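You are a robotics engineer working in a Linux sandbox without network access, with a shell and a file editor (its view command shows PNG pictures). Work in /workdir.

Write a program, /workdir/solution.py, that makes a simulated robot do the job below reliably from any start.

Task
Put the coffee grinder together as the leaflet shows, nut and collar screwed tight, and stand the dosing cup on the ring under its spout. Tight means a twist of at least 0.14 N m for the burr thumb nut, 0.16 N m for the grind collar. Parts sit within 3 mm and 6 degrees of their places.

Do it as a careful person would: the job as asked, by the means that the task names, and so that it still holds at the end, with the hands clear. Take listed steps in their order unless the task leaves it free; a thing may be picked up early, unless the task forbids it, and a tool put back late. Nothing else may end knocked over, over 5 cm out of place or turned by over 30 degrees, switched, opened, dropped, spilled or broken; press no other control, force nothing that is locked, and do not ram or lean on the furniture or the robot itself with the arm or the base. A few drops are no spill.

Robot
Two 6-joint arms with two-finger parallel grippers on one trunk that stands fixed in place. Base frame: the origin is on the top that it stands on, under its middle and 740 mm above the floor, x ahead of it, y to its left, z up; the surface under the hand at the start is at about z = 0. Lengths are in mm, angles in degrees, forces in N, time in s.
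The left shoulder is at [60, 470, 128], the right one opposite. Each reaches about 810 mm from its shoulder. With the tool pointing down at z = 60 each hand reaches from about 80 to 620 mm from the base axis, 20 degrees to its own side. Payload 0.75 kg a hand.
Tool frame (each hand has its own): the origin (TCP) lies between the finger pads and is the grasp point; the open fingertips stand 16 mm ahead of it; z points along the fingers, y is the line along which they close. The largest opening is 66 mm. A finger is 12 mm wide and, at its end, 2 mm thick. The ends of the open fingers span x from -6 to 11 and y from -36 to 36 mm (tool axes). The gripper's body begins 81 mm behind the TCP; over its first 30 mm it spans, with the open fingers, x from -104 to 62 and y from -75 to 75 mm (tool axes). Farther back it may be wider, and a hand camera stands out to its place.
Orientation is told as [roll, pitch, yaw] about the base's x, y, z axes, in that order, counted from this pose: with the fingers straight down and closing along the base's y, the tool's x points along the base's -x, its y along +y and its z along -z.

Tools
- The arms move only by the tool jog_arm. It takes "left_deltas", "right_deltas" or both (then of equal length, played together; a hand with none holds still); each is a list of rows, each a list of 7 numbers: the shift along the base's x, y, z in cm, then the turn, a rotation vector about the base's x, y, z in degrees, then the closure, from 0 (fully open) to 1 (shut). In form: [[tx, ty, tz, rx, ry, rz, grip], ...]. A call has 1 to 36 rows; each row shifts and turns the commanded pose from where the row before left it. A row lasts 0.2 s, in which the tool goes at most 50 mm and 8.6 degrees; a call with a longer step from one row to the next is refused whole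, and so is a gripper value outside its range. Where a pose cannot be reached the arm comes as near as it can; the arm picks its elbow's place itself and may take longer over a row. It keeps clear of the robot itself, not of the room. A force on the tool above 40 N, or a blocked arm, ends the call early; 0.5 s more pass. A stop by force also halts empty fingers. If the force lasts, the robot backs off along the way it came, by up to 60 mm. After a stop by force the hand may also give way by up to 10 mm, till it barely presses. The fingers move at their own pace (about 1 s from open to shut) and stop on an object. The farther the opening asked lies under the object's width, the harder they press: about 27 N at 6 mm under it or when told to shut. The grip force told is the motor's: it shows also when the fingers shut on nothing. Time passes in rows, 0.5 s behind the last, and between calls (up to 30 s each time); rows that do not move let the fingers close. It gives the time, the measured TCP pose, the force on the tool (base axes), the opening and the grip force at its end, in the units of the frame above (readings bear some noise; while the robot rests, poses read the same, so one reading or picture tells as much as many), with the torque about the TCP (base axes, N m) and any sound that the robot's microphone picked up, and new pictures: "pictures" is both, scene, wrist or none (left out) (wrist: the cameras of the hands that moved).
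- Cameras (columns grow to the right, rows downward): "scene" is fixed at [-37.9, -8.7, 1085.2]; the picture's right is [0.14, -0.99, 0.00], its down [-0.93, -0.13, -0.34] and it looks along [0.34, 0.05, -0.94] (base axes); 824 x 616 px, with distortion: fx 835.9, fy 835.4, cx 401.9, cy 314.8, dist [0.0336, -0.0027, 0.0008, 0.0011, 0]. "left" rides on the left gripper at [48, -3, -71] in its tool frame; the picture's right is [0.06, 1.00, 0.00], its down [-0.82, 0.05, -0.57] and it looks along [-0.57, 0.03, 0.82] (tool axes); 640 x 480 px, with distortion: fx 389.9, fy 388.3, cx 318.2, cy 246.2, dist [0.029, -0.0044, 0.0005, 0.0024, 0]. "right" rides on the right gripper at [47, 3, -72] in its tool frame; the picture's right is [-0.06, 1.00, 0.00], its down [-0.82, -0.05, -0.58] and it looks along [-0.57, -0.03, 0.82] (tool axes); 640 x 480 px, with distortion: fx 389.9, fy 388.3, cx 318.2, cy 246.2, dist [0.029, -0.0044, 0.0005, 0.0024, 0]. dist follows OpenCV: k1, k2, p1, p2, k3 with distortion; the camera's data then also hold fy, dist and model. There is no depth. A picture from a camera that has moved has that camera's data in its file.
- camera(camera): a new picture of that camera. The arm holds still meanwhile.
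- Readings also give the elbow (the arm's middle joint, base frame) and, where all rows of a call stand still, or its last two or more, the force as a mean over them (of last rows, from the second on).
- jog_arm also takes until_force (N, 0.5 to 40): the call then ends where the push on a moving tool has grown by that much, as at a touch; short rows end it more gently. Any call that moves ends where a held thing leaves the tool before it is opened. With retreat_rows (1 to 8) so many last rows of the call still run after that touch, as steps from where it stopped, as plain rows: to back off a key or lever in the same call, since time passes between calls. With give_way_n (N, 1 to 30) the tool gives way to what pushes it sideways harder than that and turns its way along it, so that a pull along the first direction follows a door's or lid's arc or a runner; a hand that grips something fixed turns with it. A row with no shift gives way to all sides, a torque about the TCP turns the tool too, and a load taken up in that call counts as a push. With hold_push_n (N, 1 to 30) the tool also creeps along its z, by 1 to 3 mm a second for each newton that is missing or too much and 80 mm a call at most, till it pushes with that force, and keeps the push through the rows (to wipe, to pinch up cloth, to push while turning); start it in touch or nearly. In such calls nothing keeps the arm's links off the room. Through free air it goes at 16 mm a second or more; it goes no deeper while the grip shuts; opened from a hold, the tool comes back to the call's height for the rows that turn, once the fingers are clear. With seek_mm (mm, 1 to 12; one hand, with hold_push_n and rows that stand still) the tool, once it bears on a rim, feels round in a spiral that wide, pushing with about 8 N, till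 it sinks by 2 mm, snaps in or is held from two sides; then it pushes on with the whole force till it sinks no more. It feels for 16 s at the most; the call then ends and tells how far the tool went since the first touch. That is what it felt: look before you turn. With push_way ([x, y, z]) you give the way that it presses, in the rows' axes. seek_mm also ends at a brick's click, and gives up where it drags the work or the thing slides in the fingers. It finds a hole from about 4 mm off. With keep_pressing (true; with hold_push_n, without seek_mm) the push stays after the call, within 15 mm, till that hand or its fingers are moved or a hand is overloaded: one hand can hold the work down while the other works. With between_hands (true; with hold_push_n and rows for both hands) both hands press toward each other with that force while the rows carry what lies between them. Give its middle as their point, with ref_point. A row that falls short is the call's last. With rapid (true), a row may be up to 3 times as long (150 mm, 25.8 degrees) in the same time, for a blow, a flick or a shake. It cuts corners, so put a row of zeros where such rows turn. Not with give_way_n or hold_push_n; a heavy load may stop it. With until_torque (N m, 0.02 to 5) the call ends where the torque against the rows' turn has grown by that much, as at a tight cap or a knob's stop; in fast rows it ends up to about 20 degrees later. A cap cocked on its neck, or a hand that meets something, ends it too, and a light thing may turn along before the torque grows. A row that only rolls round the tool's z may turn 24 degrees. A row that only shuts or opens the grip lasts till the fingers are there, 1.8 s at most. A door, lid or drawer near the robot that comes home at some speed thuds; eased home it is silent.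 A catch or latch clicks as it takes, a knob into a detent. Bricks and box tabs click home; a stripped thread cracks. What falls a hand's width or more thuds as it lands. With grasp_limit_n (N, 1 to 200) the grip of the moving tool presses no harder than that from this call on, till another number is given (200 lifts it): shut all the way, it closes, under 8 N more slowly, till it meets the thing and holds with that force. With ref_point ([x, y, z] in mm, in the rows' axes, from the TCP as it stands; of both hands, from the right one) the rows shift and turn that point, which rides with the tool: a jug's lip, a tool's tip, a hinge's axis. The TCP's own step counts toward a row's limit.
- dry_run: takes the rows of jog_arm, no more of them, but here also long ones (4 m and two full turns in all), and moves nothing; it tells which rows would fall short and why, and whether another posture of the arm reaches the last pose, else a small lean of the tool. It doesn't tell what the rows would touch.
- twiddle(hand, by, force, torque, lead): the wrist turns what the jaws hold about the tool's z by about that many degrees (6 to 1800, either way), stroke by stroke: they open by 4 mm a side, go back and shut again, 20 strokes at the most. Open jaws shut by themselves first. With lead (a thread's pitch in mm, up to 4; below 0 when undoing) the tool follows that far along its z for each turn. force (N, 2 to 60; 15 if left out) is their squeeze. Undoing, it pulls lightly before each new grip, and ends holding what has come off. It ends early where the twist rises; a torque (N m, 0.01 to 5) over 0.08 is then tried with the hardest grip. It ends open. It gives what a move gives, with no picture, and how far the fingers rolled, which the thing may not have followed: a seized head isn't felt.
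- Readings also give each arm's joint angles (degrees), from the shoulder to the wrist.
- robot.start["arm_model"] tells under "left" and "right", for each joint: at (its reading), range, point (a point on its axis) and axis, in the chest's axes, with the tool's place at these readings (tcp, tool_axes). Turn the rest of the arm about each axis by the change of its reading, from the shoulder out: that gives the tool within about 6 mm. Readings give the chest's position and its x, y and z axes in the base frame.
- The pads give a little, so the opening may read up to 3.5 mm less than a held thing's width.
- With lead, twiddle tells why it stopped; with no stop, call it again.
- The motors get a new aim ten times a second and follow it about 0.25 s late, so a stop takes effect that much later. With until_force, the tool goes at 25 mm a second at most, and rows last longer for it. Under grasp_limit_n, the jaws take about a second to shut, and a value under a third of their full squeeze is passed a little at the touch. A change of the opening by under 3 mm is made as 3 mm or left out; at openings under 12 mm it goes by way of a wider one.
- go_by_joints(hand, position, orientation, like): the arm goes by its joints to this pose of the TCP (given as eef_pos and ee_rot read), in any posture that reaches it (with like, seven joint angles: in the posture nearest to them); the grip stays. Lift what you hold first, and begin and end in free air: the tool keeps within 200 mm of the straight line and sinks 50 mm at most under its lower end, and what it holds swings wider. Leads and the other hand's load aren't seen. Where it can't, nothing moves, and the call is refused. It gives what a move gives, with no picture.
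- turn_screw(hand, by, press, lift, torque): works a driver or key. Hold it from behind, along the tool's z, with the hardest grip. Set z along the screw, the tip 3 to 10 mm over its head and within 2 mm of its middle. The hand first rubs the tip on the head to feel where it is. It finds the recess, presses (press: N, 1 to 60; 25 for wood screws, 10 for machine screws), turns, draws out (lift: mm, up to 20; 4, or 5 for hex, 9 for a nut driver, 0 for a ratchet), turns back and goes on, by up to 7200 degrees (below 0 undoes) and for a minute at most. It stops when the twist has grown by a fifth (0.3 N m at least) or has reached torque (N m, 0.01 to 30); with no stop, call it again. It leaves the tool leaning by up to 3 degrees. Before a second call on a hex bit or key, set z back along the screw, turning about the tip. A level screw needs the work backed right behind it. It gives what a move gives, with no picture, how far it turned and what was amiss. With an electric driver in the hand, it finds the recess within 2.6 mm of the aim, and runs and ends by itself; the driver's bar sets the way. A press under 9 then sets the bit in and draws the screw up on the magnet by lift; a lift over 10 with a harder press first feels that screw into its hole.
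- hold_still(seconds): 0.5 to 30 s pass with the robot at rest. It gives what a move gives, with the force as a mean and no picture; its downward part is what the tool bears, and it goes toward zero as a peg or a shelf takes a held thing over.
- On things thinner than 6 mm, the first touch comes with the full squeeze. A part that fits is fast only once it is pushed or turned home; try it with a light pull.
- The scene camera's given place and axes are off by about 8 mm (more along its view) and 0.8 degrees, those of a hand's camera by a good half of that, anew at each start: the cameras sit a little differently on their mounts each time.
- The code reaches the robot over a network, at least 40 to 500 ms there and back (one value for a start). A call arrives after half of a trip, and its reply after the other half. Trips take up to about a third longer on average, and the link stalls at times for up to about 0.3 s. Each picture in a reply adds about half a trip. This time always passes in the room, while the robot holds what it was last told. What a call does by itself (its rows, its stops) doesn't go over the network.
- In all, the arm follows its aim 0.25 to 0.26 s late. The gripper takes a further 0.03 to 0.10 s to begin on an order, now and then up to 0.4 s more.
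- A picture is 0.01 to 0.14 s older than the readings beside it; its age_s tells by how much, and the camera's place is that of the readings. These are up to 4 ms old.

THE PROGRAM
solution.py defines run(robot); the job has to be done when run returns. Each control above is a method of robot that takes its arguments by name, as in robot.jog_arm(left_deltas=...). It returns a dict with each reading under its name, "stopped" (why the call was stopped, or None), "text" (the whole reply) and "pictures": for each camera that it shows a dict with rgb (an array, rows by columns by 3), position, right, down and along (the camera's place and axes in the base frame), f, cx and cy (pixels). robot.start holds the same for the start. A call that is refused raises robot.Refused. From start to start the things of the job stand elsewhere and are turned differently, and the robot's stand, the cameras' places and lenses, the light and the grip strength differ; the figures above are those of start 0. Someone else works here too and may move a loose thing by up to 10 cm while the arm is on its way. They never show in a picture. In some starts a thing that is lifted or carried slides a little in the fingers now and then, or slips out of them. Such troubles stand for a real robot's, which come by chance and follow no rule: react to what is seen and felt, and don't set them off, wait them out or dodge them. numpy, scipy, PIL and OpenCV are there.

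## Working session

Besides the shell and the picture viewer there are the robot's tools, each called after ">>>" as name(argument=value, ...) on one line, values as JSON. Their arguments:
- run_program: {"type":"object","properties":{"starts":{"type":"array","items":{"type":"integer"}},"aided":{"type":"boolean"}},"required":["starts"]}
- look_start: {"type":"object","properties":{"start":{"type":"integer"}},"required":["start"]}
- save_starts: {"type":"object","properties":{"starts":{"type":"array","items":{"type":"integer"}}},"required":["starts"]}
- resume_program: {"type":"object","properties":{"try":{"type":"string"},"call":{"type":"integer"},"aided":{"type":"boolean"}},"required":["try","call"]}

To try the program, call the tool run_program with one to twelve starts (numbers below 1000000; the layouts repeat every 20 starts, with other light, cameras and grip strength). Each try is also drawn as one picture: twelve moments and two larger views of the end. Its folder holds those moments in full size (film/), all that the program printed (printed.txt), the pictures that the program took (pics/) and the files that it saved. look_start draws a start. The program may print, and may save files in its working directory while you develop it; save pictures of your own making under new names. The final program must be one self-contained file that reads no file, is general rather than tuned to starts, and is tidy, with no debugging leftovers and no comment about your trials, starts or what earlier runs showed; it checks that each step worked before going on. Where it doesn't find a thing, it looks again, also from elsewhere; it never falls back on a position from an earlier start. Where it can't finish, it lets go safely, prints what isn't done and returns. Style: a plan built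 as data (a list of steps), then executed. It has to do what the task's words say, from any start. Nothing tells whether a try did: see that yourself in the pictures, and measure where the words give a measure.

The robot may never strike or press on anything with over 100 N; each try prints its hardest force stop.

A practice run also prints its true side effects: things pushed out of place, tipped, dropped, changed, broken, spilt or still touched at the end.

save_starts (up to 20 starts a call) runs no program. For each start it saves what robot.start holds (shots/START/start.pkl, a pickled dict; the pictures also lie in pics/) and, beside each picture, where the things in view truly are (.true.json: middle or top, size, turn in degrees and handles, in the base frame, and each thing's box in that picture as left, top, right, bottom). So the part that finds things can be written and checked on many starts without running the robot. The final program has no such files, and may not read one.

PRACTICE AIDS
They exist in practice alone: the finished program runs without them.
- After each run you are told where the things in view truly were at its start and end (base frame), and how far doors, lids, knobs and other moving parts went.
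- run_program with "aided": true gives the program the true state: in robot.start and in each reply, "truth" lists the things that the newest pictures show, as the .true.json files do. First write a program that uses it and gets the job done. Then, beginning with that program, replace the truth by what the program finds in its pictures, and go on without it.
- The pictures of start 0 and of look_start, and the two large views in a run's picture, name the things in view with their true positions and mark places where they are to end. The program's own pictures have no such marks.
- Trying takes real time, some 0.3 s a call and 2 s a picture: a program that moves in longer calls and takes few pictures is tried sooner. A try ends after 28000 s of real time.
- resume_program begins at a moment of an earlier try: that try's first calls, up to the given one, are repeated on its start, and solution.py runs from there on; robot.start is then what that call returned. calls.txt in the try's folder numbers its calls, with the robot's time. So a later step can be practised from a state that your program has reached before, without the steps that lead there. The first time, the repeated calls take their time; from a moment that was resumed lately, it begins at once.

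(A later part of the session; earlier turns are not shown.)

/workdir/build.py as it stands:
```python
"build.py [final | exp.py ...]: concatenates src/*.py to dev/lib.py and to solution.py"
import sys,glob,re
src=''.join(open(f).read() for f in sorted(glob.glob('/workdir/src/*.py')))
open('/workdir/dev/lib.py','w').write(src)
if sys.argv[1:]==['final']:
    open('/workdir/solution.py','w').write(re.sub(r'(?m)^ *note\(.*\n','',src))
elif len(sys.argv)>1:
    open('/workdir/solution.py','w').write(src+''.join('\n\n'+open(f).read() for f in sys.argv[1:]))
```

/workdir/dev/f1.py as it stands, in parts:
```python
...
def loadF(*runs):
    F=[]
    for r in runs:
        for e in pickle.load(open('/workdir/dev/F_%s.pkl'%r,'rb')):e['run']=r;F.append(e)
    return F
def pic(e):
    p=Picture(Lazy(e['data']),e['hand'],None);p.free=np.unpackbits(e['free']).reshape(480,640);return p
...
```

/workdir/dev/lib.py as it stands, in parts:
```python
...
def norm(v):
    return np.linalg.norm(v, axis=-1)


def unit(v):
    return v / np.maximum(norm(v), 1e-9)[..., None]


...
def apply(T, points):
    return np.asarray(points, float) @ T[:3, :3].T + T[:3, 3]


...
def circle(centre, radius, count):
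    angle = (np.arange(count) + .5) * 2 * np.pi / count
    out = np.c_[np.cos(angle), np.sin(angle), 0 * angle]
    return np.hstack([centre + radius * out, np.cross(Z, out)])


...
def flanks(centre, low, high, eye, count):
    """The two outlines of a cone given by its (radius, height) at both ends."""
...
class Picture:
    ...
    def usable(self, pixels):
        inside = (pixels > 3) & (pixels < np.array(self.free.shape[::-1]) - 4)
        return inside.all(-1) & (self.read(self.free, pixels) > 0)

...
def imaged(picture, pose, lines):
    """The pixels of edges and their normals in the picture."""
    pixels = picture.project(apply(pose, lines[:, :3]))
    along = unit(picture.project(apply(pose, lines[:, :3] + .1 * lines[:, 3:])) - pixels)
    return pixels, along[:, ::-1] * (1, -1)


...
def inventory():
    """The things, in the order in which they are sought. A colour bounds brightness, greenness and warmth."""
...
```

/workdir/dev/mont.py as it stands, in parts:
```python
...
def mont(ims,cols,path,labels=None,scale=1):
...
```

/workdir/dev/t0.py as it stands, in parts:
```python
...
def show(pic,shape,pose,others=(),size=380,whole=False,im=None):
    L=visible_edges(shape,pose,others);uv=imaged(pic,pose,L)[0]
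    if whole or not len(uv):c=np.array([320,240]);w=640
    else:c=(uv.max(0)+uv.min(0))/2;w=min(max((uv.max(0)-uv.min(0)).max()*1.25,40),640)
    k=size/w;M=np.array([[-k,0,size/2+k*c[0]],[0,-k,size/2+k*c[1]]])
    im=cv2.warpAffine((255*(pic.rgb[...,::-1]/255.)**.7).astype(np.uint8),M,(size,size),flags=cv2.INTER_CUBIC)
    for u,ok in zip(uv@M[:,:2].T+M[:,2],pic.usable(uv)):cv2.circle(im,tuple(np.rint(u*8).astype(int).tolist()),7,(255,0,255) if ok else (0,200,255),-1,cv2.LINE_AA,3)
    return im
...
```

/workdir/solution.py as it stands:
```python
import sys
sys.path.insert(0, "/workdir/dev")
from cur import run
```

```bash
cd /workdir; cat src/60_planning.py; cat exp/rec.py exp/run.py exp/lab.py exp/all.py; cat lg.sh lf.sh ev.sh; cat dev/ed.py dev/rp.py dev/f1.py
```

```text
# ---------------------------------------------------------------- choosing postures

PINCH = np.array([3, 0, 13.5])
TILTS = (18, 28, 8, 36, 44, 52, 62, 70, -10, -22, -32)
SPINS = np.arange(0, 360, 4)
SPUN = np.array([turn(Z, spin) for spin in SPINS])


def grip(height, tilt):
    """The tool's pose in the frame of a part that it pinches at this height."""
    return tool_pose(height * Z, 0, tilt) @ shift(-PINCH)


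@dataclass
class Goal:
    """Where a part may go: ways for its foot in the frame of a base, and a turn to follow there."""
    base: Thing
    ways: list
    twist: int = 0


@dataclass
class Grasp:
    arm: Arm
    spin: float
    grip: np.ndarray

    def on(self, part):
        return part.place.pose @ turn(Z, self.spin) @ self.grip


@dataclass
class Course:
    """How an arm brings the part that it holds along a way; points are in the base's frame."""
    arm: Arm
    part: Thing
    base: Thing
    way: np.ndarray
    spin: float

    @property
    def foot(self):
        return apply(inv(self.base.place.pose) @ self.arm.tool, self.part.place.pose[:3, 3])

    def tool(self, foot, turned=0):
        return self.base.place.pose @ shift(foot) @ turn(Z, self.spin - turned) @ inv(self.part.place.pose)

    def glide(self, foot, across, along):
        if norm(self.foot - foot) > 6:
            self.arm.glide(self.tool(foot))
        self.arm.settle(self.tool(foot), self.part.place.pose[:3, 3], across, along)

    def press(self, *feet):
        self.arm.push([self.arm.joints(self.tool(foot)) for foot in feet])
        note("   press", feet[-1], "->", self.foot, self.arm.opening, self.arm.reading("force"))

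    def rub(self, foot, radius):
        self.press(*circle(foot, radius, 10)[:, :3], foot)


def planning_room(arm, part, opening):
    return Room(arm.cell.world, arm.hand, RESTING, min(opening, FULL_OPENING), [part])


def effort(arm, room, poses):
    """How awkward it is at each spin to pass through these tool poses; infinite where it cannot be done."""
    paths, efforts = arm.rig.joints(np.stack(poses, 1)), np.full(len(SPINS), np.inf)
    reached = comfort(paths).min(1) >= 0
    paths = paths[reached]
    gaps = room.clearance(paths.reshape(-1, 6)).reshape(paths.shape[:2])
    cost = ((8 / (abs(gaps) + 1)).sum(1) + 12 / (3 + comfort(paths).min(1))
            + abs(paths[..., [3, 5]]).max(1).sum(1) / (90 * DEG)
            + sum(4 * np.exp(-(norm(paths - snag).min(1) / (25 * DEG)) ** 2) for snag in arm.snags))
    efforts[reached] = np.where(gaps.min(1) >= 1, cost, np.inf)
    return efforts


def efforts_round(arm, room, base, feet, hold):
    """The efforts of taking a part's foot through points of a base's frame, and of backing off."""
    poses = [base.place.pose @ shift(foot) @ SPUN @ hold for foot in feet]
    return effort(arm, room, poses + [poses[-1] @ shift(-back * Z) for back in (12, BACK)])


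def best_grasp(arm, part, hold):
    """The easiest spin at which to take a part with this grip, as (effort, grasp)."""
    poses = part.place.pose @ SPUN @ hold
    efforts = effort(arm, planning_room(arm, part, part.width + 18),
                     [poses @ shift(-back * Z) for back in (0, 12, BACK, 60)] + [shift(LIFT * Z) @ poses])
    return efforts.min(), Grasp(arm, SPINS[efforts.argmin()], hold)


def best_course(arm, part, hold, goal):
    """The easiest way and spin for bringing a part to its goal with this grip, as (effort, course)."""
    room, options = planning_room(arm, part, part.width + 7), [(np.inf, None)]
    for way in goal.ways:
        ending = efforts_round(arm, room, goal.base, way[-1:], hold)
        efforts = np.mean([np.roll(ending, k) for k in range(1 + goal.twist // SPINS[1])], axis=0)
        if np.isfinite(efforts).any():
            efforts = (efforts + efforts_round(arm, room, goal.base, way, hold)) / 2
        options.append((efforts.min(), Course(arm, part, goal.base, way, SPINS[efforts.argmin()])))
    return min(options, key=itemgetter(0))


def choose_grasp(cell, part, goal):
    """The easiest grasp from which the same hand can bring a part to the goal, or None."""
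    best, chosen = np.inf, None
    for tilt, arm in product(TILTS, cell.arms.values()):
        hold = grip(part.pinch, tilt)
        taking, grasp = best_grasp(arm, part, hold)
        total = taking + abs(tilt - TILTS[0]) / 10
        if total < best and (total := total + best_course(arm, part, hold, goal)[0]) < best:
            best, chosen = total, grasp
    note("  grasp", part.name, best, chosen and (chosen.arm.hand, round(between(chosen.grip[:3, 2], -Z)), chosen.spin))
    return chosen


def free_spots(arm, part):
    """A goal with some clear spots on the table that both arms reach."""
    room = planning_room(arm, part, FULL_OPENING)
    spots = np.array(list(product(range(120, 500, 15), range(-300, 301, 15), [0])), float)
    gaps = np.minimum(room.distance(spots + 20 * Z) - part.shape.widest, 130)
    cost = np.max([norm(spots - rig.shoulder) for rig in arm.cell.world.rigs.values()], axis=0) - 2 * gaps
    cost[gaps < 35], ways = np.inf, []
    while len(ways) < 4 and np.isfinite(cost.min()):
        spot = spots[cost.argmin()]
        ways.append(spot + np.outer((LIFT, 5, 0), Z))
        cost[norm(spots - spot) < 70] = np.inf
    return Goal(Thing("table", None, []).put(np.eye(4), None), ways)


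@dataclass
class Stroke:
    """The spins about the grinder's axis through which an arm turns a part that sits at this height."""
    arm: Arm
    grip: np.ndarray
    spins: np.ndarray
    height: float
    spin: float = None

    def tool(self, spin):
        return self.arm.cell.world.grinder.place.pose @ shift(self.height * Z) @ turn(Z, spin) @ self.grip

    def postures(self, first, last):
        self.spin = last
        spins = np.linspace(first, last, 2 + int(abs(last - first) / 6))[1:]
        return [self.arm.joints(self.tool(spin)) for spin in spins]

    def twists(self):
        """Turns step by step, and yields the twist after each step."""
        for first, last in zip(self.spins, self.spins[1:]):
            self.arm.push(self.postures(first, last), 20)
            yield self.arm.reading("ft_torque")[2]


def best_stroke(cell, part, height, end):
    """The longest stroke for a part whose foot goes down the grinder's axis from a height to its end."""
    options = []
    for tilt, arm in product((0, 10, 20, 28, 36, 44, 52), cell.arms.values()):
        room, hold = planning_room(arm, part, part.width + 10), grip(part.pinch, tilt)
        efforts = efforts_round(arm, room, cell.world.grinder, np.outer((end, height), Z), hold)
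        for start in range(len(SPINS)):
            run = np.roll(efforts[::-1], start + 1)[:71]
            count = np.cumprod(run < np.min(efforts) + 4).sum()
            if count > 8:
                stroke = Stroke(arm, hold, SPINS[start] - SPINS[:count:2], height)
                options.append((count / 2 - tilt / 7 - run[:count].mean(), stroke))
    if not options:
        raise Trouble(f"neither arm can turn the {part.name}")
    return max(options, key=itemgetter(0))[1]


VIEW_OPTIONS = sorted(product((0, 40, 90, 160), range(-180, 180, 20), (0, -12, 12, -24, 24, -40)),
                      key=lambda option: abs(np.array(option)) @ (1 / 35, 1 / 30, 1 / 12))


def viewpoint(arm, target, distance, yaw, tilt):
    """The free posture nearest to this view from which the camera sees a target, or None."""
    room = arm.room()
    for farther, turned, tipped in VIEW_OPTIONS:
        pose = tool_pose(0 * Z, yaw + turned, tilt + tipped)
        camera = pose @ arm.rig.mount
        q = arm.rig.joints(shift(target - apply(camera, (distance + farther) * Z)) @ pose)
        if comfort(q) >= 0 and room.clearance(q)[0] > 28:
            if room.distance(target - np.outer(range(50, int(distance + farther), 10), camera[:3, 2])).min() > 3:
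                return q
    return None
import os
os.environ["OMP_NUM_THREADS"] = "1"
import sys, pickle, time, traceback, os
np.set_printoptions(precision=2, suppress=True, linewidth=200)
cv2.setNumThreads(1)
LOG = open("log.txt", "w")
def note(*a):
    print(*[round(float(x), 2) if isinstance(x, (float, np.floating)) else x for x in a], file=LOG, flush=True)
class Recorder:
    def __init__(s, robot):
        s.robot, s.start, s.Refused, s.t0, s.n, s.file = robot, robot.start, robot.Refused, time.time(), 0, open("log.pkl", "wb")
        pickle.dump(s.start, s.file)
    def __getattr__(s, name):
        def f(**kw):
            t = time.time(); r = getattr(s.robot, name)(**kw); s.n += 1
            q = dict(r); q["pictures"] = {k: dict(v, rgb=None) for k, v in (r.get("pictures") or {}).items()}
            pickle.dump(dict(n=s.n, name=name, kw=kw, r=q, real=time.time() - t), s.file); s.file.flush()
            return r
        return f
    def save(s): s.file.close()
KIND = {"burr spring": "spring", "cone burr": "cone", "burr thumb nut": "nut", "ring burr": "ring", "grind collar": "collar", "bean hopper": "hopper", "hopper lid": "lid", "dosing cup": "cup"}
KIND = {"burr spring": "spring", "cone burr": "cone", "burr thumb nut": "nut", "ring burr": "ring", "grind collar": "collar", "bean hopper": "hopper", "hopper lid": "lid", "dosing cup": "cup"}
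def run(robot):
    rec = Recorder(robot)
    try:
        go(rec)
    except Exception:
        note(traceback.format_exc()); print(traceback.format_exc()[-400:])
    finally:
        note("real", time.time() - rec.t0, "calls", rec.n); rec.save()
def KD(th): return 'block' if 'block' in th.name else 'nut' if 'nut' in th.name else th.name.split()[0]
def gpose(t): return shift([*t['centre'][:2], 0]) @ turn(Z, t['yaw']) @ shift([0, 29, 0])
def truth(cell, thing):
    T = [t for t in cell.reply.get('truth') or [] if KIND.get(t['name']) == KD(thing)]
    if not T or not thing.place: return ''
    c = apply(cell.world.pose(thing.place, cell.joints), thing.shape.centre); t = min(T, key=lambda t: norm(c - t['centre']))
    g = [t for t in cell.reply['truth'] if t['name'] == 'coffee grinder']; G = cell.world.grinder.place
    if g and G and norm(c - G.pose[:3, 3]) < 330:
        return 'T: inG true %s est %s tilt %s yaw %s' % (apply(inv(gpose(g[-1])), t['centre']).round(1), apply(inv(G.pose), c).round(1), t['tilt'], t.get('yaw'))
    return 'T: est-true %s tilt %s yaw %s' % ((c - t['centre']).round(1), t['tilt'], t.get('yaw'))
def keep(cell, name):
    r, cell.robot = cell.robot, None; reply = cell.reply; cell.reply = {**reply, 'pictures': {}}
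    pickle.dump(cell, open(name + '.pkl', 'wb')); cell.robot, cell.reply = r, reply; note('KEPT', name, 'call', r.n + getattr(cell, 'n0', 0), 't', cell.reply['t'])
def restore(rec, path, n0=0):
    cell = pickle.load(open('/workdir/runs/' + path + '.pkl', 'rb')); cell.robot = rec; cell.reply = {**cell.reply, **rec.start}; cell.n0 = n0
    return cell
def execute(cell, first=0, last=99):
    for number, step in list(enumerate(PLAN))[first:last]:
        trouble = perform(cell, step)
        if trouble:
            print("Not done", step.task, trouble); break
        keep(cell, 's%d' % (number + 1))
    else: print("done")
    clear_hands(cell)
def go(rec):
    execute(Cell(rec))
#!/bin/sh
cat /workdir/runs/$1*/log.txt | tr -s ' ' | sed 's/np.float64//g;s/((/(/g;s/), /, /g' | cut -c1-${2:-200}
#!/bin/sh
# lf.sh RUN [width]: the log without vision details
./lg.sh $1 ${2:-150} | grep -v "^ follow\|^ same\|^ track\|^ load\|^ settle\|^ -\?[0-9]"
#!/bin/sh
# ev.sh RUN: the unusual events of each start
for d in /workdir/runs/$1*; do r=$(basename $d); echo "#### $r $(grep -m1 ' grip ' $d/log.txt | cut -c1-18) $(tail -1 $d/log.txt | cut -c1-40)"; ./lg.sh $r ${2:-150} | grep "TROUBLE\|FORGET\|SLID\|STOP\|seek ->\|^ moved\|BITE\|STROKE\|SET DOWN\|REFUSED\|Error\|Traceback" | sed 's/\["\(left\|right\) joints.*//;s/, .stopped in.*//' ; done
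def sub(f,a,b):
    f='/workdir/src/'+f if '/' not in f else f
    s=open(f).read();assert s.count(a)==1,(f,s.count(a),a);open(f,'w').write(s.replace(a,b))
def cut(f,start,end,b):
    "replaces from start up to (not including) end; end None = to the file's end"
    f='/workdir/src/'+f if '/' not in f else f
    s=open(f).read();assert s.count(start)==1,(f,s.count(start),start);i=s.index(start);j=len(s) if end is None else s.index(end,i+1);open(f,'w').write(s[:i]+b+s[j:])
"rp.py RUN module: replays a run and stores what each follow saw"
import sys,os,pickle,importlib;sys.path.insert(0,'/workdir/dev');os.chdir('/tmp')
import t0,numpy as np
M=importlib.import_module(sys.argv[2]);s,C=t0.loadlog(sys.argv[1])
class End(Exception):pass
class R:
    start=s;Refused=KeyError;n=0
    def __getattr__(self,name):
        def f(**kw):
            if R.n>=len(C) or C[R.n]['name']!=name:raise End
            R.n+=1;return C[R.n-1]['r']
        return f
out=[];old=M.World.follow
def follow(w,pic,thing):
    seen,cov=w.expect(pic,thing.place);others=[(type(a).__name__,t.name,b) for t,(a,b) in zip(w.known(thing),w.blockers(pic,thing))];held=thing.place.hand
    f=old(w,pic,thing);p=C[R.n-1]['r']['pictures'][pic.hand]
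    out.append(dict(n=R.n,name=thing.name,hand=pic.hand,held=held,seen=seen,cov=cov,after=w.expect(pic,thing.place)[0],shown=f,cam=w.camera(pic),mount=w.rigs[pic.hand].mount,others=others,data=dict(p),free=np.packbits(pic.free),truth=C[R.n-1]['r'].get('truth')))
    return f
M.World.follow=follow;M.keep=lambda *a:None
try:M.execute(M.Cell(R()))
except End:pass
pickle.dump(out,open('/workdir/dev/F_%s.pkl'%sys.argv[1],'wb'));print(len(out),R.n,len(C))
from t0 import *
def loadF(*runs):
    F=[]
    for r in runs:
        for e in pickle.load(open('/workdir/dev/F_%s.pkl'%r,'rb')):e['run']=r;F.append(e)
    return F
def pic(e):
    p=Picture(Lazy(e['data']),e['hand'],None);p.free=np.unpackbits(e['free']).reshape(480,640);return p
if __name__=='__main__':
    F=[e for e in loadF('029_start0','029_start1','029_start2') if 'spring' in e['name'] and not e['held'] and norm(e['seen'][:3,3])<125 and (e['cam']@e['seen'])[2,3]<5]
    print(len(F));mont([show(pic(e),SPRING,e['after'],size=500) for e in F[1:12:2]],3,'/workdir/pics/a.png')
```

```bash
cd /workdir; ./lg.sh 031_start4 170 | awk '/second spring/,/third spring/' | head -70; cat dev/t0.py | head -50; cat dev/m.py; cat dev/f3.py
```

```text
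== put the second spring into its pocket t 257.5
 grasp spring 2 7.45 ('left', 8, np.int64(264))
 follow left spring 2 [(0.74, 4.2, 44, (0.75, 4.2, 44)]
 same [-0.13 -0.07 0.02 -0.03 0.03 -0. ]
 follow left spring 2 [(0.72, 4.9, 44, (0.73, 4.9, 44)]
 same [ 0.05 -0.11 0.02 -0.05 0.01 -0. ]
 follow left spring 2 [(0.77, 3.0, 44, (0.76, 2.5, 44)]
 same [ 0.03 -0.19 0.03 0.02 -0.01 -0. ]
 follow left spring 2 [(0.65, 2.4, 44, (0.66, 1.8, 44)]
 same [ 0.05 -0.18 0.03 -0.01 -0.02 0. ]
 settle 0 [0.11 0.17 0.87]
 grip 8.7 23.5 T: inG true [ 208.3 -216.4 13. ] est [ 209. -214.7 12.7] tilt 0 yaw -105.0
 load (0.78, 3.8, 22)
 track spring 2 [ 0.1 0. -0.1 0. ] 0.93 0.93
 held 8.7 T: inG true [ 209.3 -216.4 57. ] est [ 209.7 -214.4 57.7] tilt 0 yaw -105.0
 follow left grinder [(0.68, 1.3, 155, (0.69, 1.1, 155)]
 same [ 0.05 0.01 -0. 0. -0. 0.07]
 SLID spring 2 [ 2.6 0. -2.6 -3. ] 0.45 0.31
 load (0.67, 4.5, 30)
 settle 1 [ 0.02 -1.09 -1.37]
 follow left grinder [(0.69, 1.8, 128, (0.69, 1.5, 129)]
 same [-0.03 -0.05 0. 0. -0. 0.03]
 track spring 2 [0. 0. 0. 0.4] 0.64 0.63
 follow right grinder [(0.79, 1.2, 281, (0.79, 1.1, 281)]
 same [-0.03 0.01 0. -0. -0. 0.01]
 follow right spring 2 [(0.68, 2.8, 33)]
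 same [-4. 0.18 -6.1 -0.33 4.34 -0. ]
 follow left grinder [(0.7, 1.4, 128, (0.7, 1.3, 128)]
 same [ 0. -0.02 -0. 0. -0. 0.02]
 track spring 2 [0. 0. 0. 0.4] 0.65 0.65
 lined up [-19.43 -11.05 149.82] [True, True, True, True] T: inG true [-19.3 -12.3 173. ] est [-19.2 -10.8 162.7] tilt 1 yaw -126.0
 settle 1 [0.06 0.02 0.25]
 settle 1 [ 0.05 0.03 -0.34]
 press [-20.78 -12. 142.1 ] -> [-20.24 -12.09 141.76] 8.7 [0.2, -3.1, 4.3]
 press [-20.78 -12. 130.1 ] -> [-20.85 -12.07 132.57] 8.7 [1.0, -3.2, 4.9]
 track spring 2 [-0. 0. -0. 1.] 0.53 0.51
 lowered [-20.75 -12.17 132.07] T: inG true [-21.3 -14.4 155. ] est [-20.7 -12.2 145. ] tilt 3 yaw -125.0
 follow left grinder [(0.74, 0.7, 274, (0.74, 0.7, 274)]
 same [ 0.14 -0.09 0. -0. -0. 0.07]
 follow left spring 2 [(0.69, 2.0, 33, (0.66, 0.8, 31)]
 same [-0.28 -0.55 -0.69 -0.26 0.18 -0. ]
 confirm spring 2 [True, True] [-0.56 -0.73 -0.69] 0.32 T: inG true [-21.3 -13.4 146. ] est [-21.3 -12.7 145.3] tilt 0 yaw -125.0
KEPT s4 call 132 t 329.7
== put the third spring into its pocket t 329.7
import sys,pickle,time;sys.path.insert(0,'/workdir/dev')
from lib import *
from mont import mont
np.set_printoptions(precision=2,suppress=True,linewidth=190)
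def readq(r,h):
    T=frame(Rotation.from_euler('xyz',r[h+'_ee_rot'],degrees=True).as_matrix()@np.diag([-1.,1,-1]),np.array(r[h+'_eef_pos'])-[60,470*SIDE[h],127.9]);return posture(T)
def show(pic,shape,pose,others=(),size=380,whole=False,im=None):
    L=visible_edges(shape,pose,others);uv=imaged(pic,pose,L)[0]
    if whole or not len(uv):c=np.array([320,240]);w=640
    else:c=(uv.max(0)+uv.min(0))/2;w=min(max((uv.max(0)-uv.min(0)).max()*1.25,40),640)
    k=size/w;M=np.array([[-k,0,size/2+k*c[0]],[0,-k,size/2+k*c[1]]])
    im=cv2.warpAffine((255*(pic.rgb[...,::-1]/255.)**.7).astype(np.uint8),M,(size,size),flags=cv2.INTER_CUBIC)
    for u,ok in zip(uv@M[:,:2].T+M[:,2],pic.usable(uv)):cv2.circle(im,tuple(np.rint(u*8).astype(int).tolist()),7,(255,0,255) if ok else (0,200,255),-1,cv2.LINE_AA,3)
    return im
def gpose(t): return shift([*t['centre'][:2],0])@turn(Z,t['yaw'])@shift([0,29,0])
def loadlog(run):
    s,C=pickle.load(open(run+'/log.pkl','rb'))
    last=s
    for c in C:
        c['r']=last={**last,'truth':None,**c['r']}
        for p in c['r']['pictures'].values():p['rgb']=cv2.imdecode(p['rgb'],1)
    return s,C
def picof(W,r,h):
    pic=Picture(r['pictures'][h],h,{k:readq(r,k) for k in SIDE})
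    for hull in Fingers(r[h+'_width']).hulls():pic.hide(pic.free,apply(inv(W.rigs[h].mount),hull),4)
    return pic
import glob,os
def loadlog(run,n0=0):
    if not os.path.isdir(run): run=sorted(glob.glob('/workdir/runs/'+run+'*'))[0]
    f=open(run+'/log.pkl','rb');s=pickle.load(f)
    if isinstance(s,tuple):
        s,C=s
        for c in C:
            for p in c['r']['pictures'].values():p['rgb']=cv2.imdecode(p['rgb'],1)
    else:
        C=[]
        while True:
            try:C.append(pickle.load(f))
            except Exception:break
        for h in SIDE:
            files=sorted(glob.glob(run+'/pics/*_%s.png'%h),key=lambda f:int(os.path.basename(f).split('_')[0]));P=[c['r']['pictures'][h] for c in C if h in c['r']['pictures']]
            for p,f in zip(P[::-1],files[::-1]):p['file']=f
        for c in C:c['r']['pictures']={h:Lazy(p) for h,p in c['r']['pictures'].items()}
    last=s
    for c in C:c['r']=last={**last,'truth':None,**c['r']}
    return s,C
class Lazy(dict):
    def __getitem__(s,k):return cv2.imread(s['file'])[...,::-1].copy() if k=='rgb' else dict.__getitem__(s,k)
"m.py RUN zoom file-prefixes... : montage of a run's pictures, upright"
import sys,glob,cv2,numpy as np
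sys.path.insert(0,'/workdir/dev')
from mont import mont
run=glob.glob('/workdir/runs/'+sys.argv[1]+'*')[0];z=float(sys.argv[2]);ims=[];L=[]
for k in sys.argv[3:]:
    f=[f for f in sorted(glob.glob(run+'/pics/%03d_*.png'%int(k)))][0];im=cv2.imread(f)[::-1,::-1];H,W=im.shape[:2];w,h=int(W/z/2),int(H/z/2);cy=H//2+(30 if z>1.2 else 0);im=im[cy-h:cy+h,W//2-w:W//2+w]
    ims.append(cv2.resize((255*(im/255.)**.75).astype(np.uint8),(512,384),interpolation=cv2.INTER_CUBIC));L.append(f.split('/')[-1])
mont(ims,3,'/workdir/pics/a.png',labels=L)
import os;os.system('cd /workdir;python3 build.py')
from f1 import *
TH={t.name:t for t in inventory()}
PINCH=np.array([3,0,13.5])
def slides(m):
    c,s=np.cos(m[:,3]*DEG),np.sin(m[:,3]*DEG);T=np.tile(np.eye(4),(len(m),1,1));T[:,0,0]=T[:,2,2]=c;T[:,0,2]=s;T[:,2,0]=-s;T[:,:3,3]=m[:,:3]
    return shift(PINCH)@T@shift(-PINCH)
def track(L,p,mount,held):
    def merit(m,n): return L.match(p,inv(mount)@slides(m)@held,n)-.02*np.sqrt((m*m)@[1,9,1,.1])
    m=np.array(list(product(np.arange(-6,6.1,.6),[0],np.arange(-6,8.5,.6),np.arange(-21,22,3))))
    s=merit(m,400);out=[]
    for b in [np.zeros(4),*m[np.argsort(-s)[:3]]]:
        for step in (.4,.4,.2,.2,.1):
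            k=b+np.array(list(product((0,-1,1),repeat=4)))*step*(1,.5,1,4);v=merit(k,2000);b=k[v.argmax()]
        out.append((v.max(),b))
    return max(out,key=lambda o:o[0]),out[0],merit(np.zeros((1,4)),2000)[0]
for run in sys.argv[1:]:
    F=loadF(run);ref=None
    for e in F:
        if e['held']!=e['hand'] : 
            if not e['held'] and ref and e['name']==ref[0]['name']:ref=None
            continue
        p=pic(e)
        if ref is None or ref[0]['name']!=e['name']:
            ref=e,Likeness(p,TH[e['name']].shape,e['seen']);continue
        t=time.time();b,l,z=track(ref[1],p,ref[0]['mount'],ref[0]['mount']@ref[0]['seen'])
        print(run[4:],e['n'],e['name'],len(ref[1].points),'best %.2f'%b[0],b[1],'local %.2f'%l[0],'zero %.2f'%z,'%.1fs'%(time.time()-t))
```

```bash
cd /workdir; cat > dev/f4.py <<'E'
from f1 import *
run,name=sys.argv[1:3]
F=[e for e in loadF(run) if e['name']==name and e['held']]
TH={t.name:t for t in inventory()}
for e in F:
    T=[t for t in e['truth'] or [] if name.split()[0] in t['name']]
    c=apply(e['cam']@e['after'],TH[name].shape.centre);t=min(T,key=lambda t:norm(c-t['centre'])) if T else None
    print(e['n'],e['hand'],e['shown'],c, t and t['centre'], t and t['tilt'])
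mont([show(pic(e),TH[name].shape,e['after'],size=380) for e in F[:8]],4,'/workdir/pics/a.png')
E
python3 build.py; cd dev; OMP_NUM_THREADS=1 python3 f4.py 031_start4 "spring 2"
```

```text
111 left True [  0.19 257.19  13.04] [-4.0, 256.0, 13.0] 0
113 left True [ -0.21 257.56  57.83] [-5.0, 256.0, 57.0] 0
115 left True [228.49  53.14 200.  ] [223.0, 51.0, 207.0] 1
118 left True [226.2   50.16 164.84] [221.0, 47.0, 172.0] 1
120 right True [225.18  49.36 162.62] [220.0, 48.0, 172.0] 1
122 left True [224.77  49.81 163.  ] [220.0, 48.0, 173.0] 1
127 left True [226.28  51.16 145.26] [222.0, 50.0, 155.0] 3
```

View /workdir/pics/a.png

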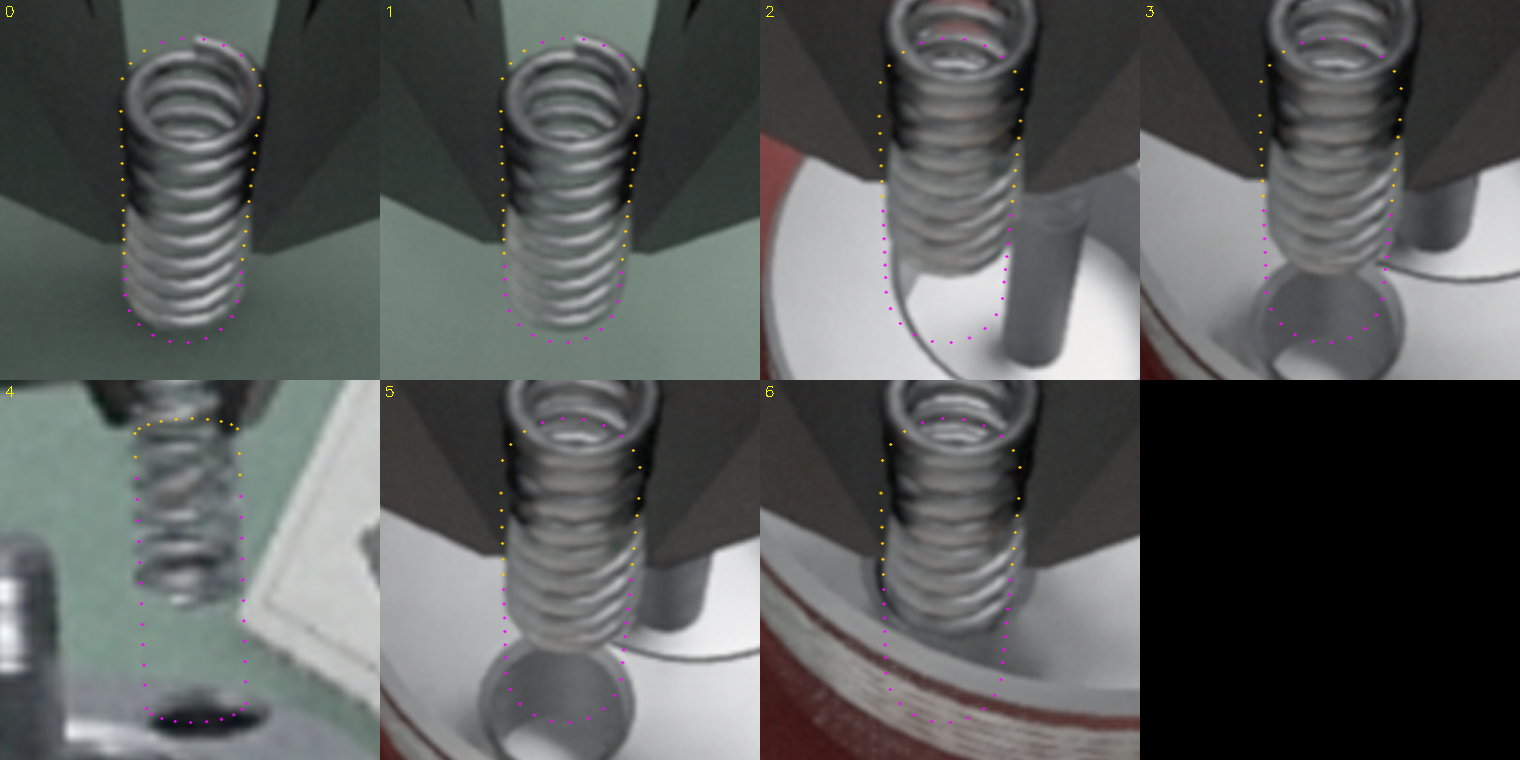

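```bash
cd /workdir/dev; cat > f5.py <<'E'
from f1 import *
TH={t.name:t for t in inventory()}
KIND = {"burr spring": "spring", "cone burr": "cone", "burr thumb nut": "nut", "ring burr": "ring", "grind collar": "collar", "bean hopper": "hopper", "hopper lid": "lid", "dosing cup": "cup"}
for run in sys.argv[1:]:
    F=[e for e in loadF(run) if e['held']==e['hand']];last=None;out={}
    for e in F:
        name=e['name'];kd='nut' if 'nut' in name else name.split()[0]
        T=[t for t in e['truth'] or [] if KIND.get(t['name'])==kd]
        if not T:continue
        c=apply(e['cam']@e['after'],TH[name].shape.centre);t=min(T,key=lambda t:norm(c-t['centre']))
        tool=e['cam']@inv(e['mount']);tt=apply(inv(tool),t['centre']);ee=apply(inv(tool),c)
        out.setdefault(name,[]).append((e['n'],tt[[0,2]],ee[[0,2]],t['tilt'],c[2],t['centre'][2]))
    for name,L in out.items():
        print(run[4:],name[:8],' '.join('%.0f/%d'%(l[5]-l[4],l[3]) for l in L),'| est z in tool',' '.join('%.1f'%(l[2][1]-L[0][2][1]) for l in L))
E
OMP_NUM_THREADS=1 python3 f5.py 031_start{1,2,3,4} 029_start{0,1,2,3} | cut -c1-150
```

```text
start1 spring 1 -0/0 1/1 0/1 1/1 1/1 1/1 | est z in tool 0.0 0.0 -0.0 -0.0 -0.0 -0.0
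start1 spring 2 -0/1 -0/0 1/0 1/0 0/0 -0/0 | est z in tool 0.0 0.0 0.0 0.0 -0.7 -0.7
start1 spring 3 0/0 1/1 1/0 0/0 -0/0 1/1 | est z in tool 0.0 -0.0 -0.0 -0.0 -0.3 -0.3
start1 cone bur 0/0 0/0 -0/1 -0/1 -1/1 -1/1 | est z in tool 0.0 -0.0 0.0 0.0 -0.1 -0.1
start1 thumb nu -0/0 0/0 0/0 1/0 -0/0 0/0 | est z in tool 0.0 -0.0 0.0 0.0 -0.3 -0.3
start1 ring bur -1/0 -0/0 0/1 0/1 0/0 0/0 | est z in tool 0.0 -0.0 -0.0 -0.0 0.0 0.0
start1 collar 1/0 1/0 -0/0 1/0 1/0 0/0 | est z in tool 0.0 0.0 0.0 0.1 0.1 0.3
start1 hopper -1/0 -1/1 -1/0 -1/0 -1/0 -0/0 -1/0 -1/0 -1/1 | est z in tool 0.0 0.0 -0.2 -0.8 0.6 0.5 0.5 0.6 0.2
start1 lid -0/0 0/0 0/1 -0/1 -1/0 -0/0 | est z in tool 0.0 0.0 -0.0 0.0 -0.1 -0.1
start1 cup 0/0 0/0 -1/0 0/0 -0/0 -1/1 -0/0 | est z in tool 0.0 0.0 -0.7 -0.7 -0.8 -0.8 -1.1
start2 spring 1 -1/0 -1/1 1/0 0/0 -0/0 1/1 | est z in tool 0.0 0.0 -0.0 -0.0 -0.2 -0.2
start2 spring 2 -0/0 -0/0 0/1 1/1 0/2 0/1 | est z in tool 0.0 -0.0 -0.0 -0.0 -0.4 -0.8
start2 spring 3 0/1 -0/1 0/1 1/1 -1/1 -1/1 | est z in tool 0.0 0.0 -0.0 -0.0 -0.6 -0.6
start2 cone bur -0/0 0/0 0/1 0/1 -0/1 0/0 | est z in tool 0.0 0.0 0.0 0.0 -0.6 -0.6
start2 thumb nu 0/0 0/0 1/0 0/1 -0/1 -0/5 -1/1 -1/0 -2/0 -1/0 | est z in tool 0.0 -0.0 0.0 0.0 -0.8 -0.9 -1.8 -1.8 -1.8 -1.1
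start2 ring bur -0/0 -0/0 -0/1 -0/0 -1/0 -0/0 | est z in tool 0.0 0.0 -0.0 -0.0 -0.0 -0.0
start2 collar -0/0 -0/0 0/0 1/0 1/0 -0/0 | est z in tool 0.0 0.0 -0.0 0.0 0.0 0.7
start2 hopper -0/0 0/0 0/0 -0/0 -0/1 1/0 | est z in tool 0.0 0.0 0.0 -0.2 -0.2 -4.2
start2 lid -0/0 -0/0 -0/1 -0/1 -0/1 -0/0 0/4 | est z in tool 0.0 0.0 -0.0 -0.0 0.0 0.0 -1.4
start2 cup -0/0 -1/1 -0/1 -0/1 -0/1 -0/1 -1/0 | est z in tool 0.0 -0.1 -0.1 -0.1 -0.5 -0.5 -1.1
start3 spring 1 0/0 0/0 1/1 0/1 1/1 1/1 | est z in tool 0.0 -0.0 0.0 0.0 0.5 0.5
start3 spring 2 0/1 -0/1 -0/2 0/2 2/2 1/11 3/5 3/2 5/8 6/1 5/2 5/1 6/12 3/3 | est z in tool 0.0 -1.3 -1.3 -1.3 0.6 0.6 1.3 4.1 6.5 6.4 6.4 6.4 5.0 2.6
start3 spring 3 0/0 -0/0 1/1 0/0 0/0 0/0 | est z in tool 0.0 -0.0 -0.0 -0.0 -0.0 -0.0
start3 cone bur 0/0 -1/0 -0/1 -0/1 -0/1 -0/0 | est z in tool 0.0 0.0 -0.0 -0.0 -0.1 -0.1
start3 thumb nu 1/0 0/0 -1/0 -0/0 0/0 -1/0 | est z in tool 0.0 -0.0 0.0 0.0 -0.0 2.8
start3 ring bur -0/0 0/0 -1/2 -0/1 0/1 -0/0 | est z in tool 0.0 -0.0 -0.0 -0.0 0.1 0.1
start3 collar -1/0 -1/0 0/0 0/0 1/0 -0/0 | est z in tool 0.0 0.0 0.0 -0.0 -0.0 -0.0
start3 hopper -1/0 -2/0 -1/1 -1/1 -0/0 -0/0 | est z in tool 0.0 -0.4 -0.4 -0.4 -0.2 -0.2
start3 lid -1/0 -0/0 0/0 -0/1 -1/1 -1/1 | est z in tool 0.0 0.0 0.0 0.0 -0.1 -0.1
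start3 cup 0/0 -0/1 -1/0 -0/1 -1/2 -1/2 -1/1 | est z in tool 0.0 0.0 0.2 0.2 -0.4 -1.0 -1.0
start4 spring 1 0/0 0/0 1/1 1/1 -0/0 0/3 | est z in tool 0.0 0.0 -0.0 -0.0 -0.6 -0.6
start4 spring 2 -0/0 -1/0 7/1 7/1 10/1 10/3 | est z in tool 0.0 -0.0 5.9 6.1 9.3 9.3
start4 spring 3 -0/0 0/0 -0/1 1/1 0/1 -0/0 | est z in tool 0.0 0.0 -0.0 -0.0 -0.9 -0.9
start4 cone bur 0/0 -0/0 0/1 0/1 0/1 0/0 | est z in tool 0.0 0.0 0.0 0.0 -0.0 -0.0
start4 thumb nu 0/0 -1/0 0/0 0/1 -1/1 -1/0 | est z in tool 0.0 0.0 -0.0 -0.0 -0.6 3.2
start4 ring bur -1/0 0/1 -0/0 -1/0 -1/0 -0/0 | est z in tool 0.0 -0.0 -0.0 0.0 0.0 0.0
start4 collar 0/0 0/1 -0/0 -0/0 1/0 -0/0 | est z in tool 0.0 -0.0 0.0 -0.0 -0.0 -0.0
start4 hopper -1/0 -1/1 -0/1 -1/1 0/1 -0/0 | est z in tool 0.0 -0.0 -0.0 -0.0 0.1 0.1
start4 lid -0/0 -1/0 -0/0 -0/0 -1/0 -1/0 | est z in tool 0.0 -0.0 0.0 0.0 -0.4 -0.4
start4 cup 0/0 0/0 -1/1 -0/1 -0/1 -0/1 -1/0 | est z in tool 0.0 0.0 -0.2 -0.2 -0.5 -0.5 -0.6
start0 spring 1 -0/1 -0/1 -1/2 | est z in tool 0.0 -0.2 -0.3
start0 spring 2 0/1 -0/2 0/2 | est z in tool 0.0 0.1 0.1
start0 spring 3 1/0 1/1 0/1 | est z in tool 0.0 0.0 -0.1
start0 cone bur 0/0 0/1 -0/1 | est z in tool 0.0 0.1 0.1
start0 thumb nu 0/0 -1/1 0/1 | est z in tool 0.0 0.0 0.0
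start0 ring bur 0/0 -1/1 -1/1 1/1 1/2 | est z in tool 0.0 -0.0 -0.0 -3.8 -4.0
start0 collar -1/0 0/1 | est z in tool 0.0 -0.1
start0 hopper -0/0 -0/0 -0/0 | est z in tool 0.0 -0.2 -0.3
start0 lid -0/0 0/0 -0/1 | est z in tool 0.0 -0.1 -0.2
start0 cup 1/0 -0/2 -1/1 -1/2 | est z in tool 0.0 -0.0 -0.1 -0.6
start1 spring 1 0/0 -1/8 -2/9 | est z in tool 0.0 -1.6 -2.1
start1 spring 2 1/0 -0/4 0/1 | est z in tool 0.0 -1.3 -1.7
start1 spring 3 1/0 0/1 3/1 3/3 1/9 | est z in tool 0.0 0.0 2.0 2.7 1.0
start1 cone bur -0/0 -1/0 0/0 | est z in tool 0.0 0.1 0.2
start1 thumb nu 0/0 -0/1 1/0 | est z in tool 0.0 -0.1 -0.1
start2 spring 1 -1/0 0/0 -0/1 | est z in tool 0.0 0.0 0.2
start2 spring 2 0/0 -1/1 -1/11 3/15 -1/1 -3/10 -0/0 0/0 -2/1 | est z in tool 0.0 -2.3 -1.9 -2.2 -2.9 -4.3 -1.7 -1.9 -4.3
start2 spring 3 0/1 1/2 1/2 | est z in tool 0.0 0.3 0.2
start2 cone bur 0/0 1/1 0/1 | est z in tool 0.0 -0.1 -0.2
start2 thumb nu 0/0 -0/1 0/1 | est z in tool 0.0 -0.1 -0.3
start3 spring 1 -0/1 -1/9 -4/18 -1/3 1/0 1/1 2/4 | est z in tool 0.0 -0.9 -2.6 -3.3 -1.9 -0.4 0.4
```

```bash
cd /workdir/dev; cat > f6.py <<'E'
from f1 import *
ims=[]
for run in ['031_start1','031_start2','031_start3','031_start4']:
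    F=loadF(run)
    for name in ('spring 1','spring 3'):
        L=[e for e in F if e['name']==name and e['held']==e['hand']]
        ims+=[show(pic(e),SPRING,L[0]['after'],size=250) for e in (L[0],L[2],L[3])]
mont(ims,6,'/workdir/pics/a.png')
E
OMP_NUM_THREADS=1 python3 f6.py
```

```text
(no output)
```

View /workdir/pics/a.png

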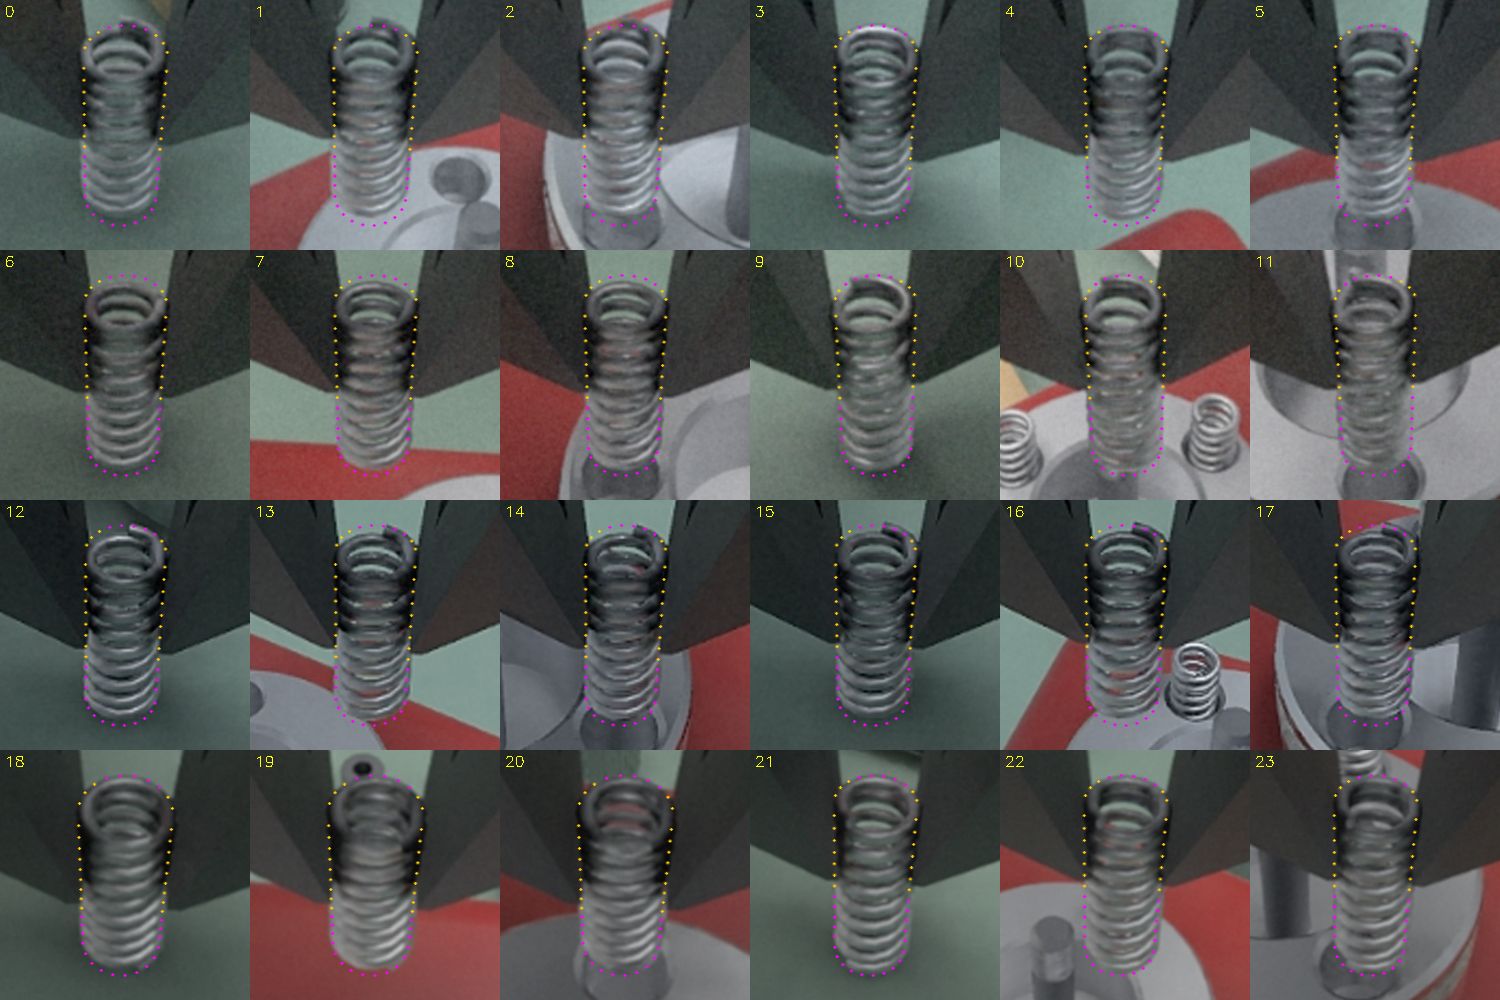

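```bash
cd /workdir/dev; cat > f7.py <<'E'
from f1 import *
runs=['031_start1','031_start2','031_start3','031_start4','029_start0']
F=[e for e in loadF(*runs) if 'spring' in e['name'] and 'block' not in e['name'] and norm(e['seen'][:3,3])<175 and not e['held'] and (e['cam']@e['seen'])[2,3]<5]
print(len(F))
res={k:[] for k in ('foot','top','side')}
zs=np.arange(-2,3.6,.4);rs=np.arange(4.0,5.3,.1)
for e in F:
    p=pic(e);pose=e['after'];eye=inv(pose)[:3,3]
    def strength(L):
        uv,n=imaged(p,pose,L);ok=p.usable(uv)
        if ok.sum()<4:return np.nan
        g=[cv2.remap(p.tone,np.float32(uv+k*n)[None],None,cv2.INTER_LINEAR)[0] for k in (-.7,.7)]
        return norm(g[1]-g[0])[ok].mean()
    for key,z0,way in (('foot',0,-1),('top',25.8,1)):
        row=[]
        for dz in zs:
            z=z0-way*dz;rim=circle(z*Z,4.5,60);c=unit(eye[:2])@unit(rim[:,:2]).T
            row.append(strength(rim[c*-way>.6]))
        res[key].append(row)
    res['side'].append([strength(np.vstack(flanks(0*Z,(r,2),(r,23),eye,30))) for r in rs])
for k,x in (('foot',zs),('top',zs),('side',rs)):
    A=np.array(res[k]);print(k,x);print('   ',np.nanmean(A,0)*10);A=A[np.isfinite(A).all(1)];print('   peaks',np.percentile(x[A.argmax(1)],[10,25,50,75,90]))
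E
OMP_NUM_THREADS=1 python3 f7.py
```

```text
44
foot [-2.  -1.6 -1.2 -0.8 -0.4 -0.   0.4  0.8  1.2  1.6  2.   2.4  2.8  3.2]
    [0.38 0.46 0.54 0.6  0.65 0.7  0.77 0.89 1.07 1.36 1.68 1.68 1.52 1.36]
   peaks [0.92 1.6  2.2  2.8  3.2 ]
top [-2.  -1.6 -1.2 -0.8 -0.4 -0.   0.4  0.8  1.2  1.6  2.   2.4  2.8  3.2]
    [0.26 0.28 0.35 0.72 1.09 1.24 1.54 1.59 1.84 1.8  1.51 1.48 1.37 1.16]
   peaks [0.4  0.8  1.2  2.   2.68]
side [4.  4.1 4.2 4.3 4.4 4.5 4.6 4.7 4.8 4.9 5.  5.1 5.2]
    [0.78 0.79 0.81 0.84 0.87 0.88 0.87 0.84 0.8  0.75 0.71 0.65 0.57]
   peaks [4.  4.2 4.5 4.8 4.9]
```

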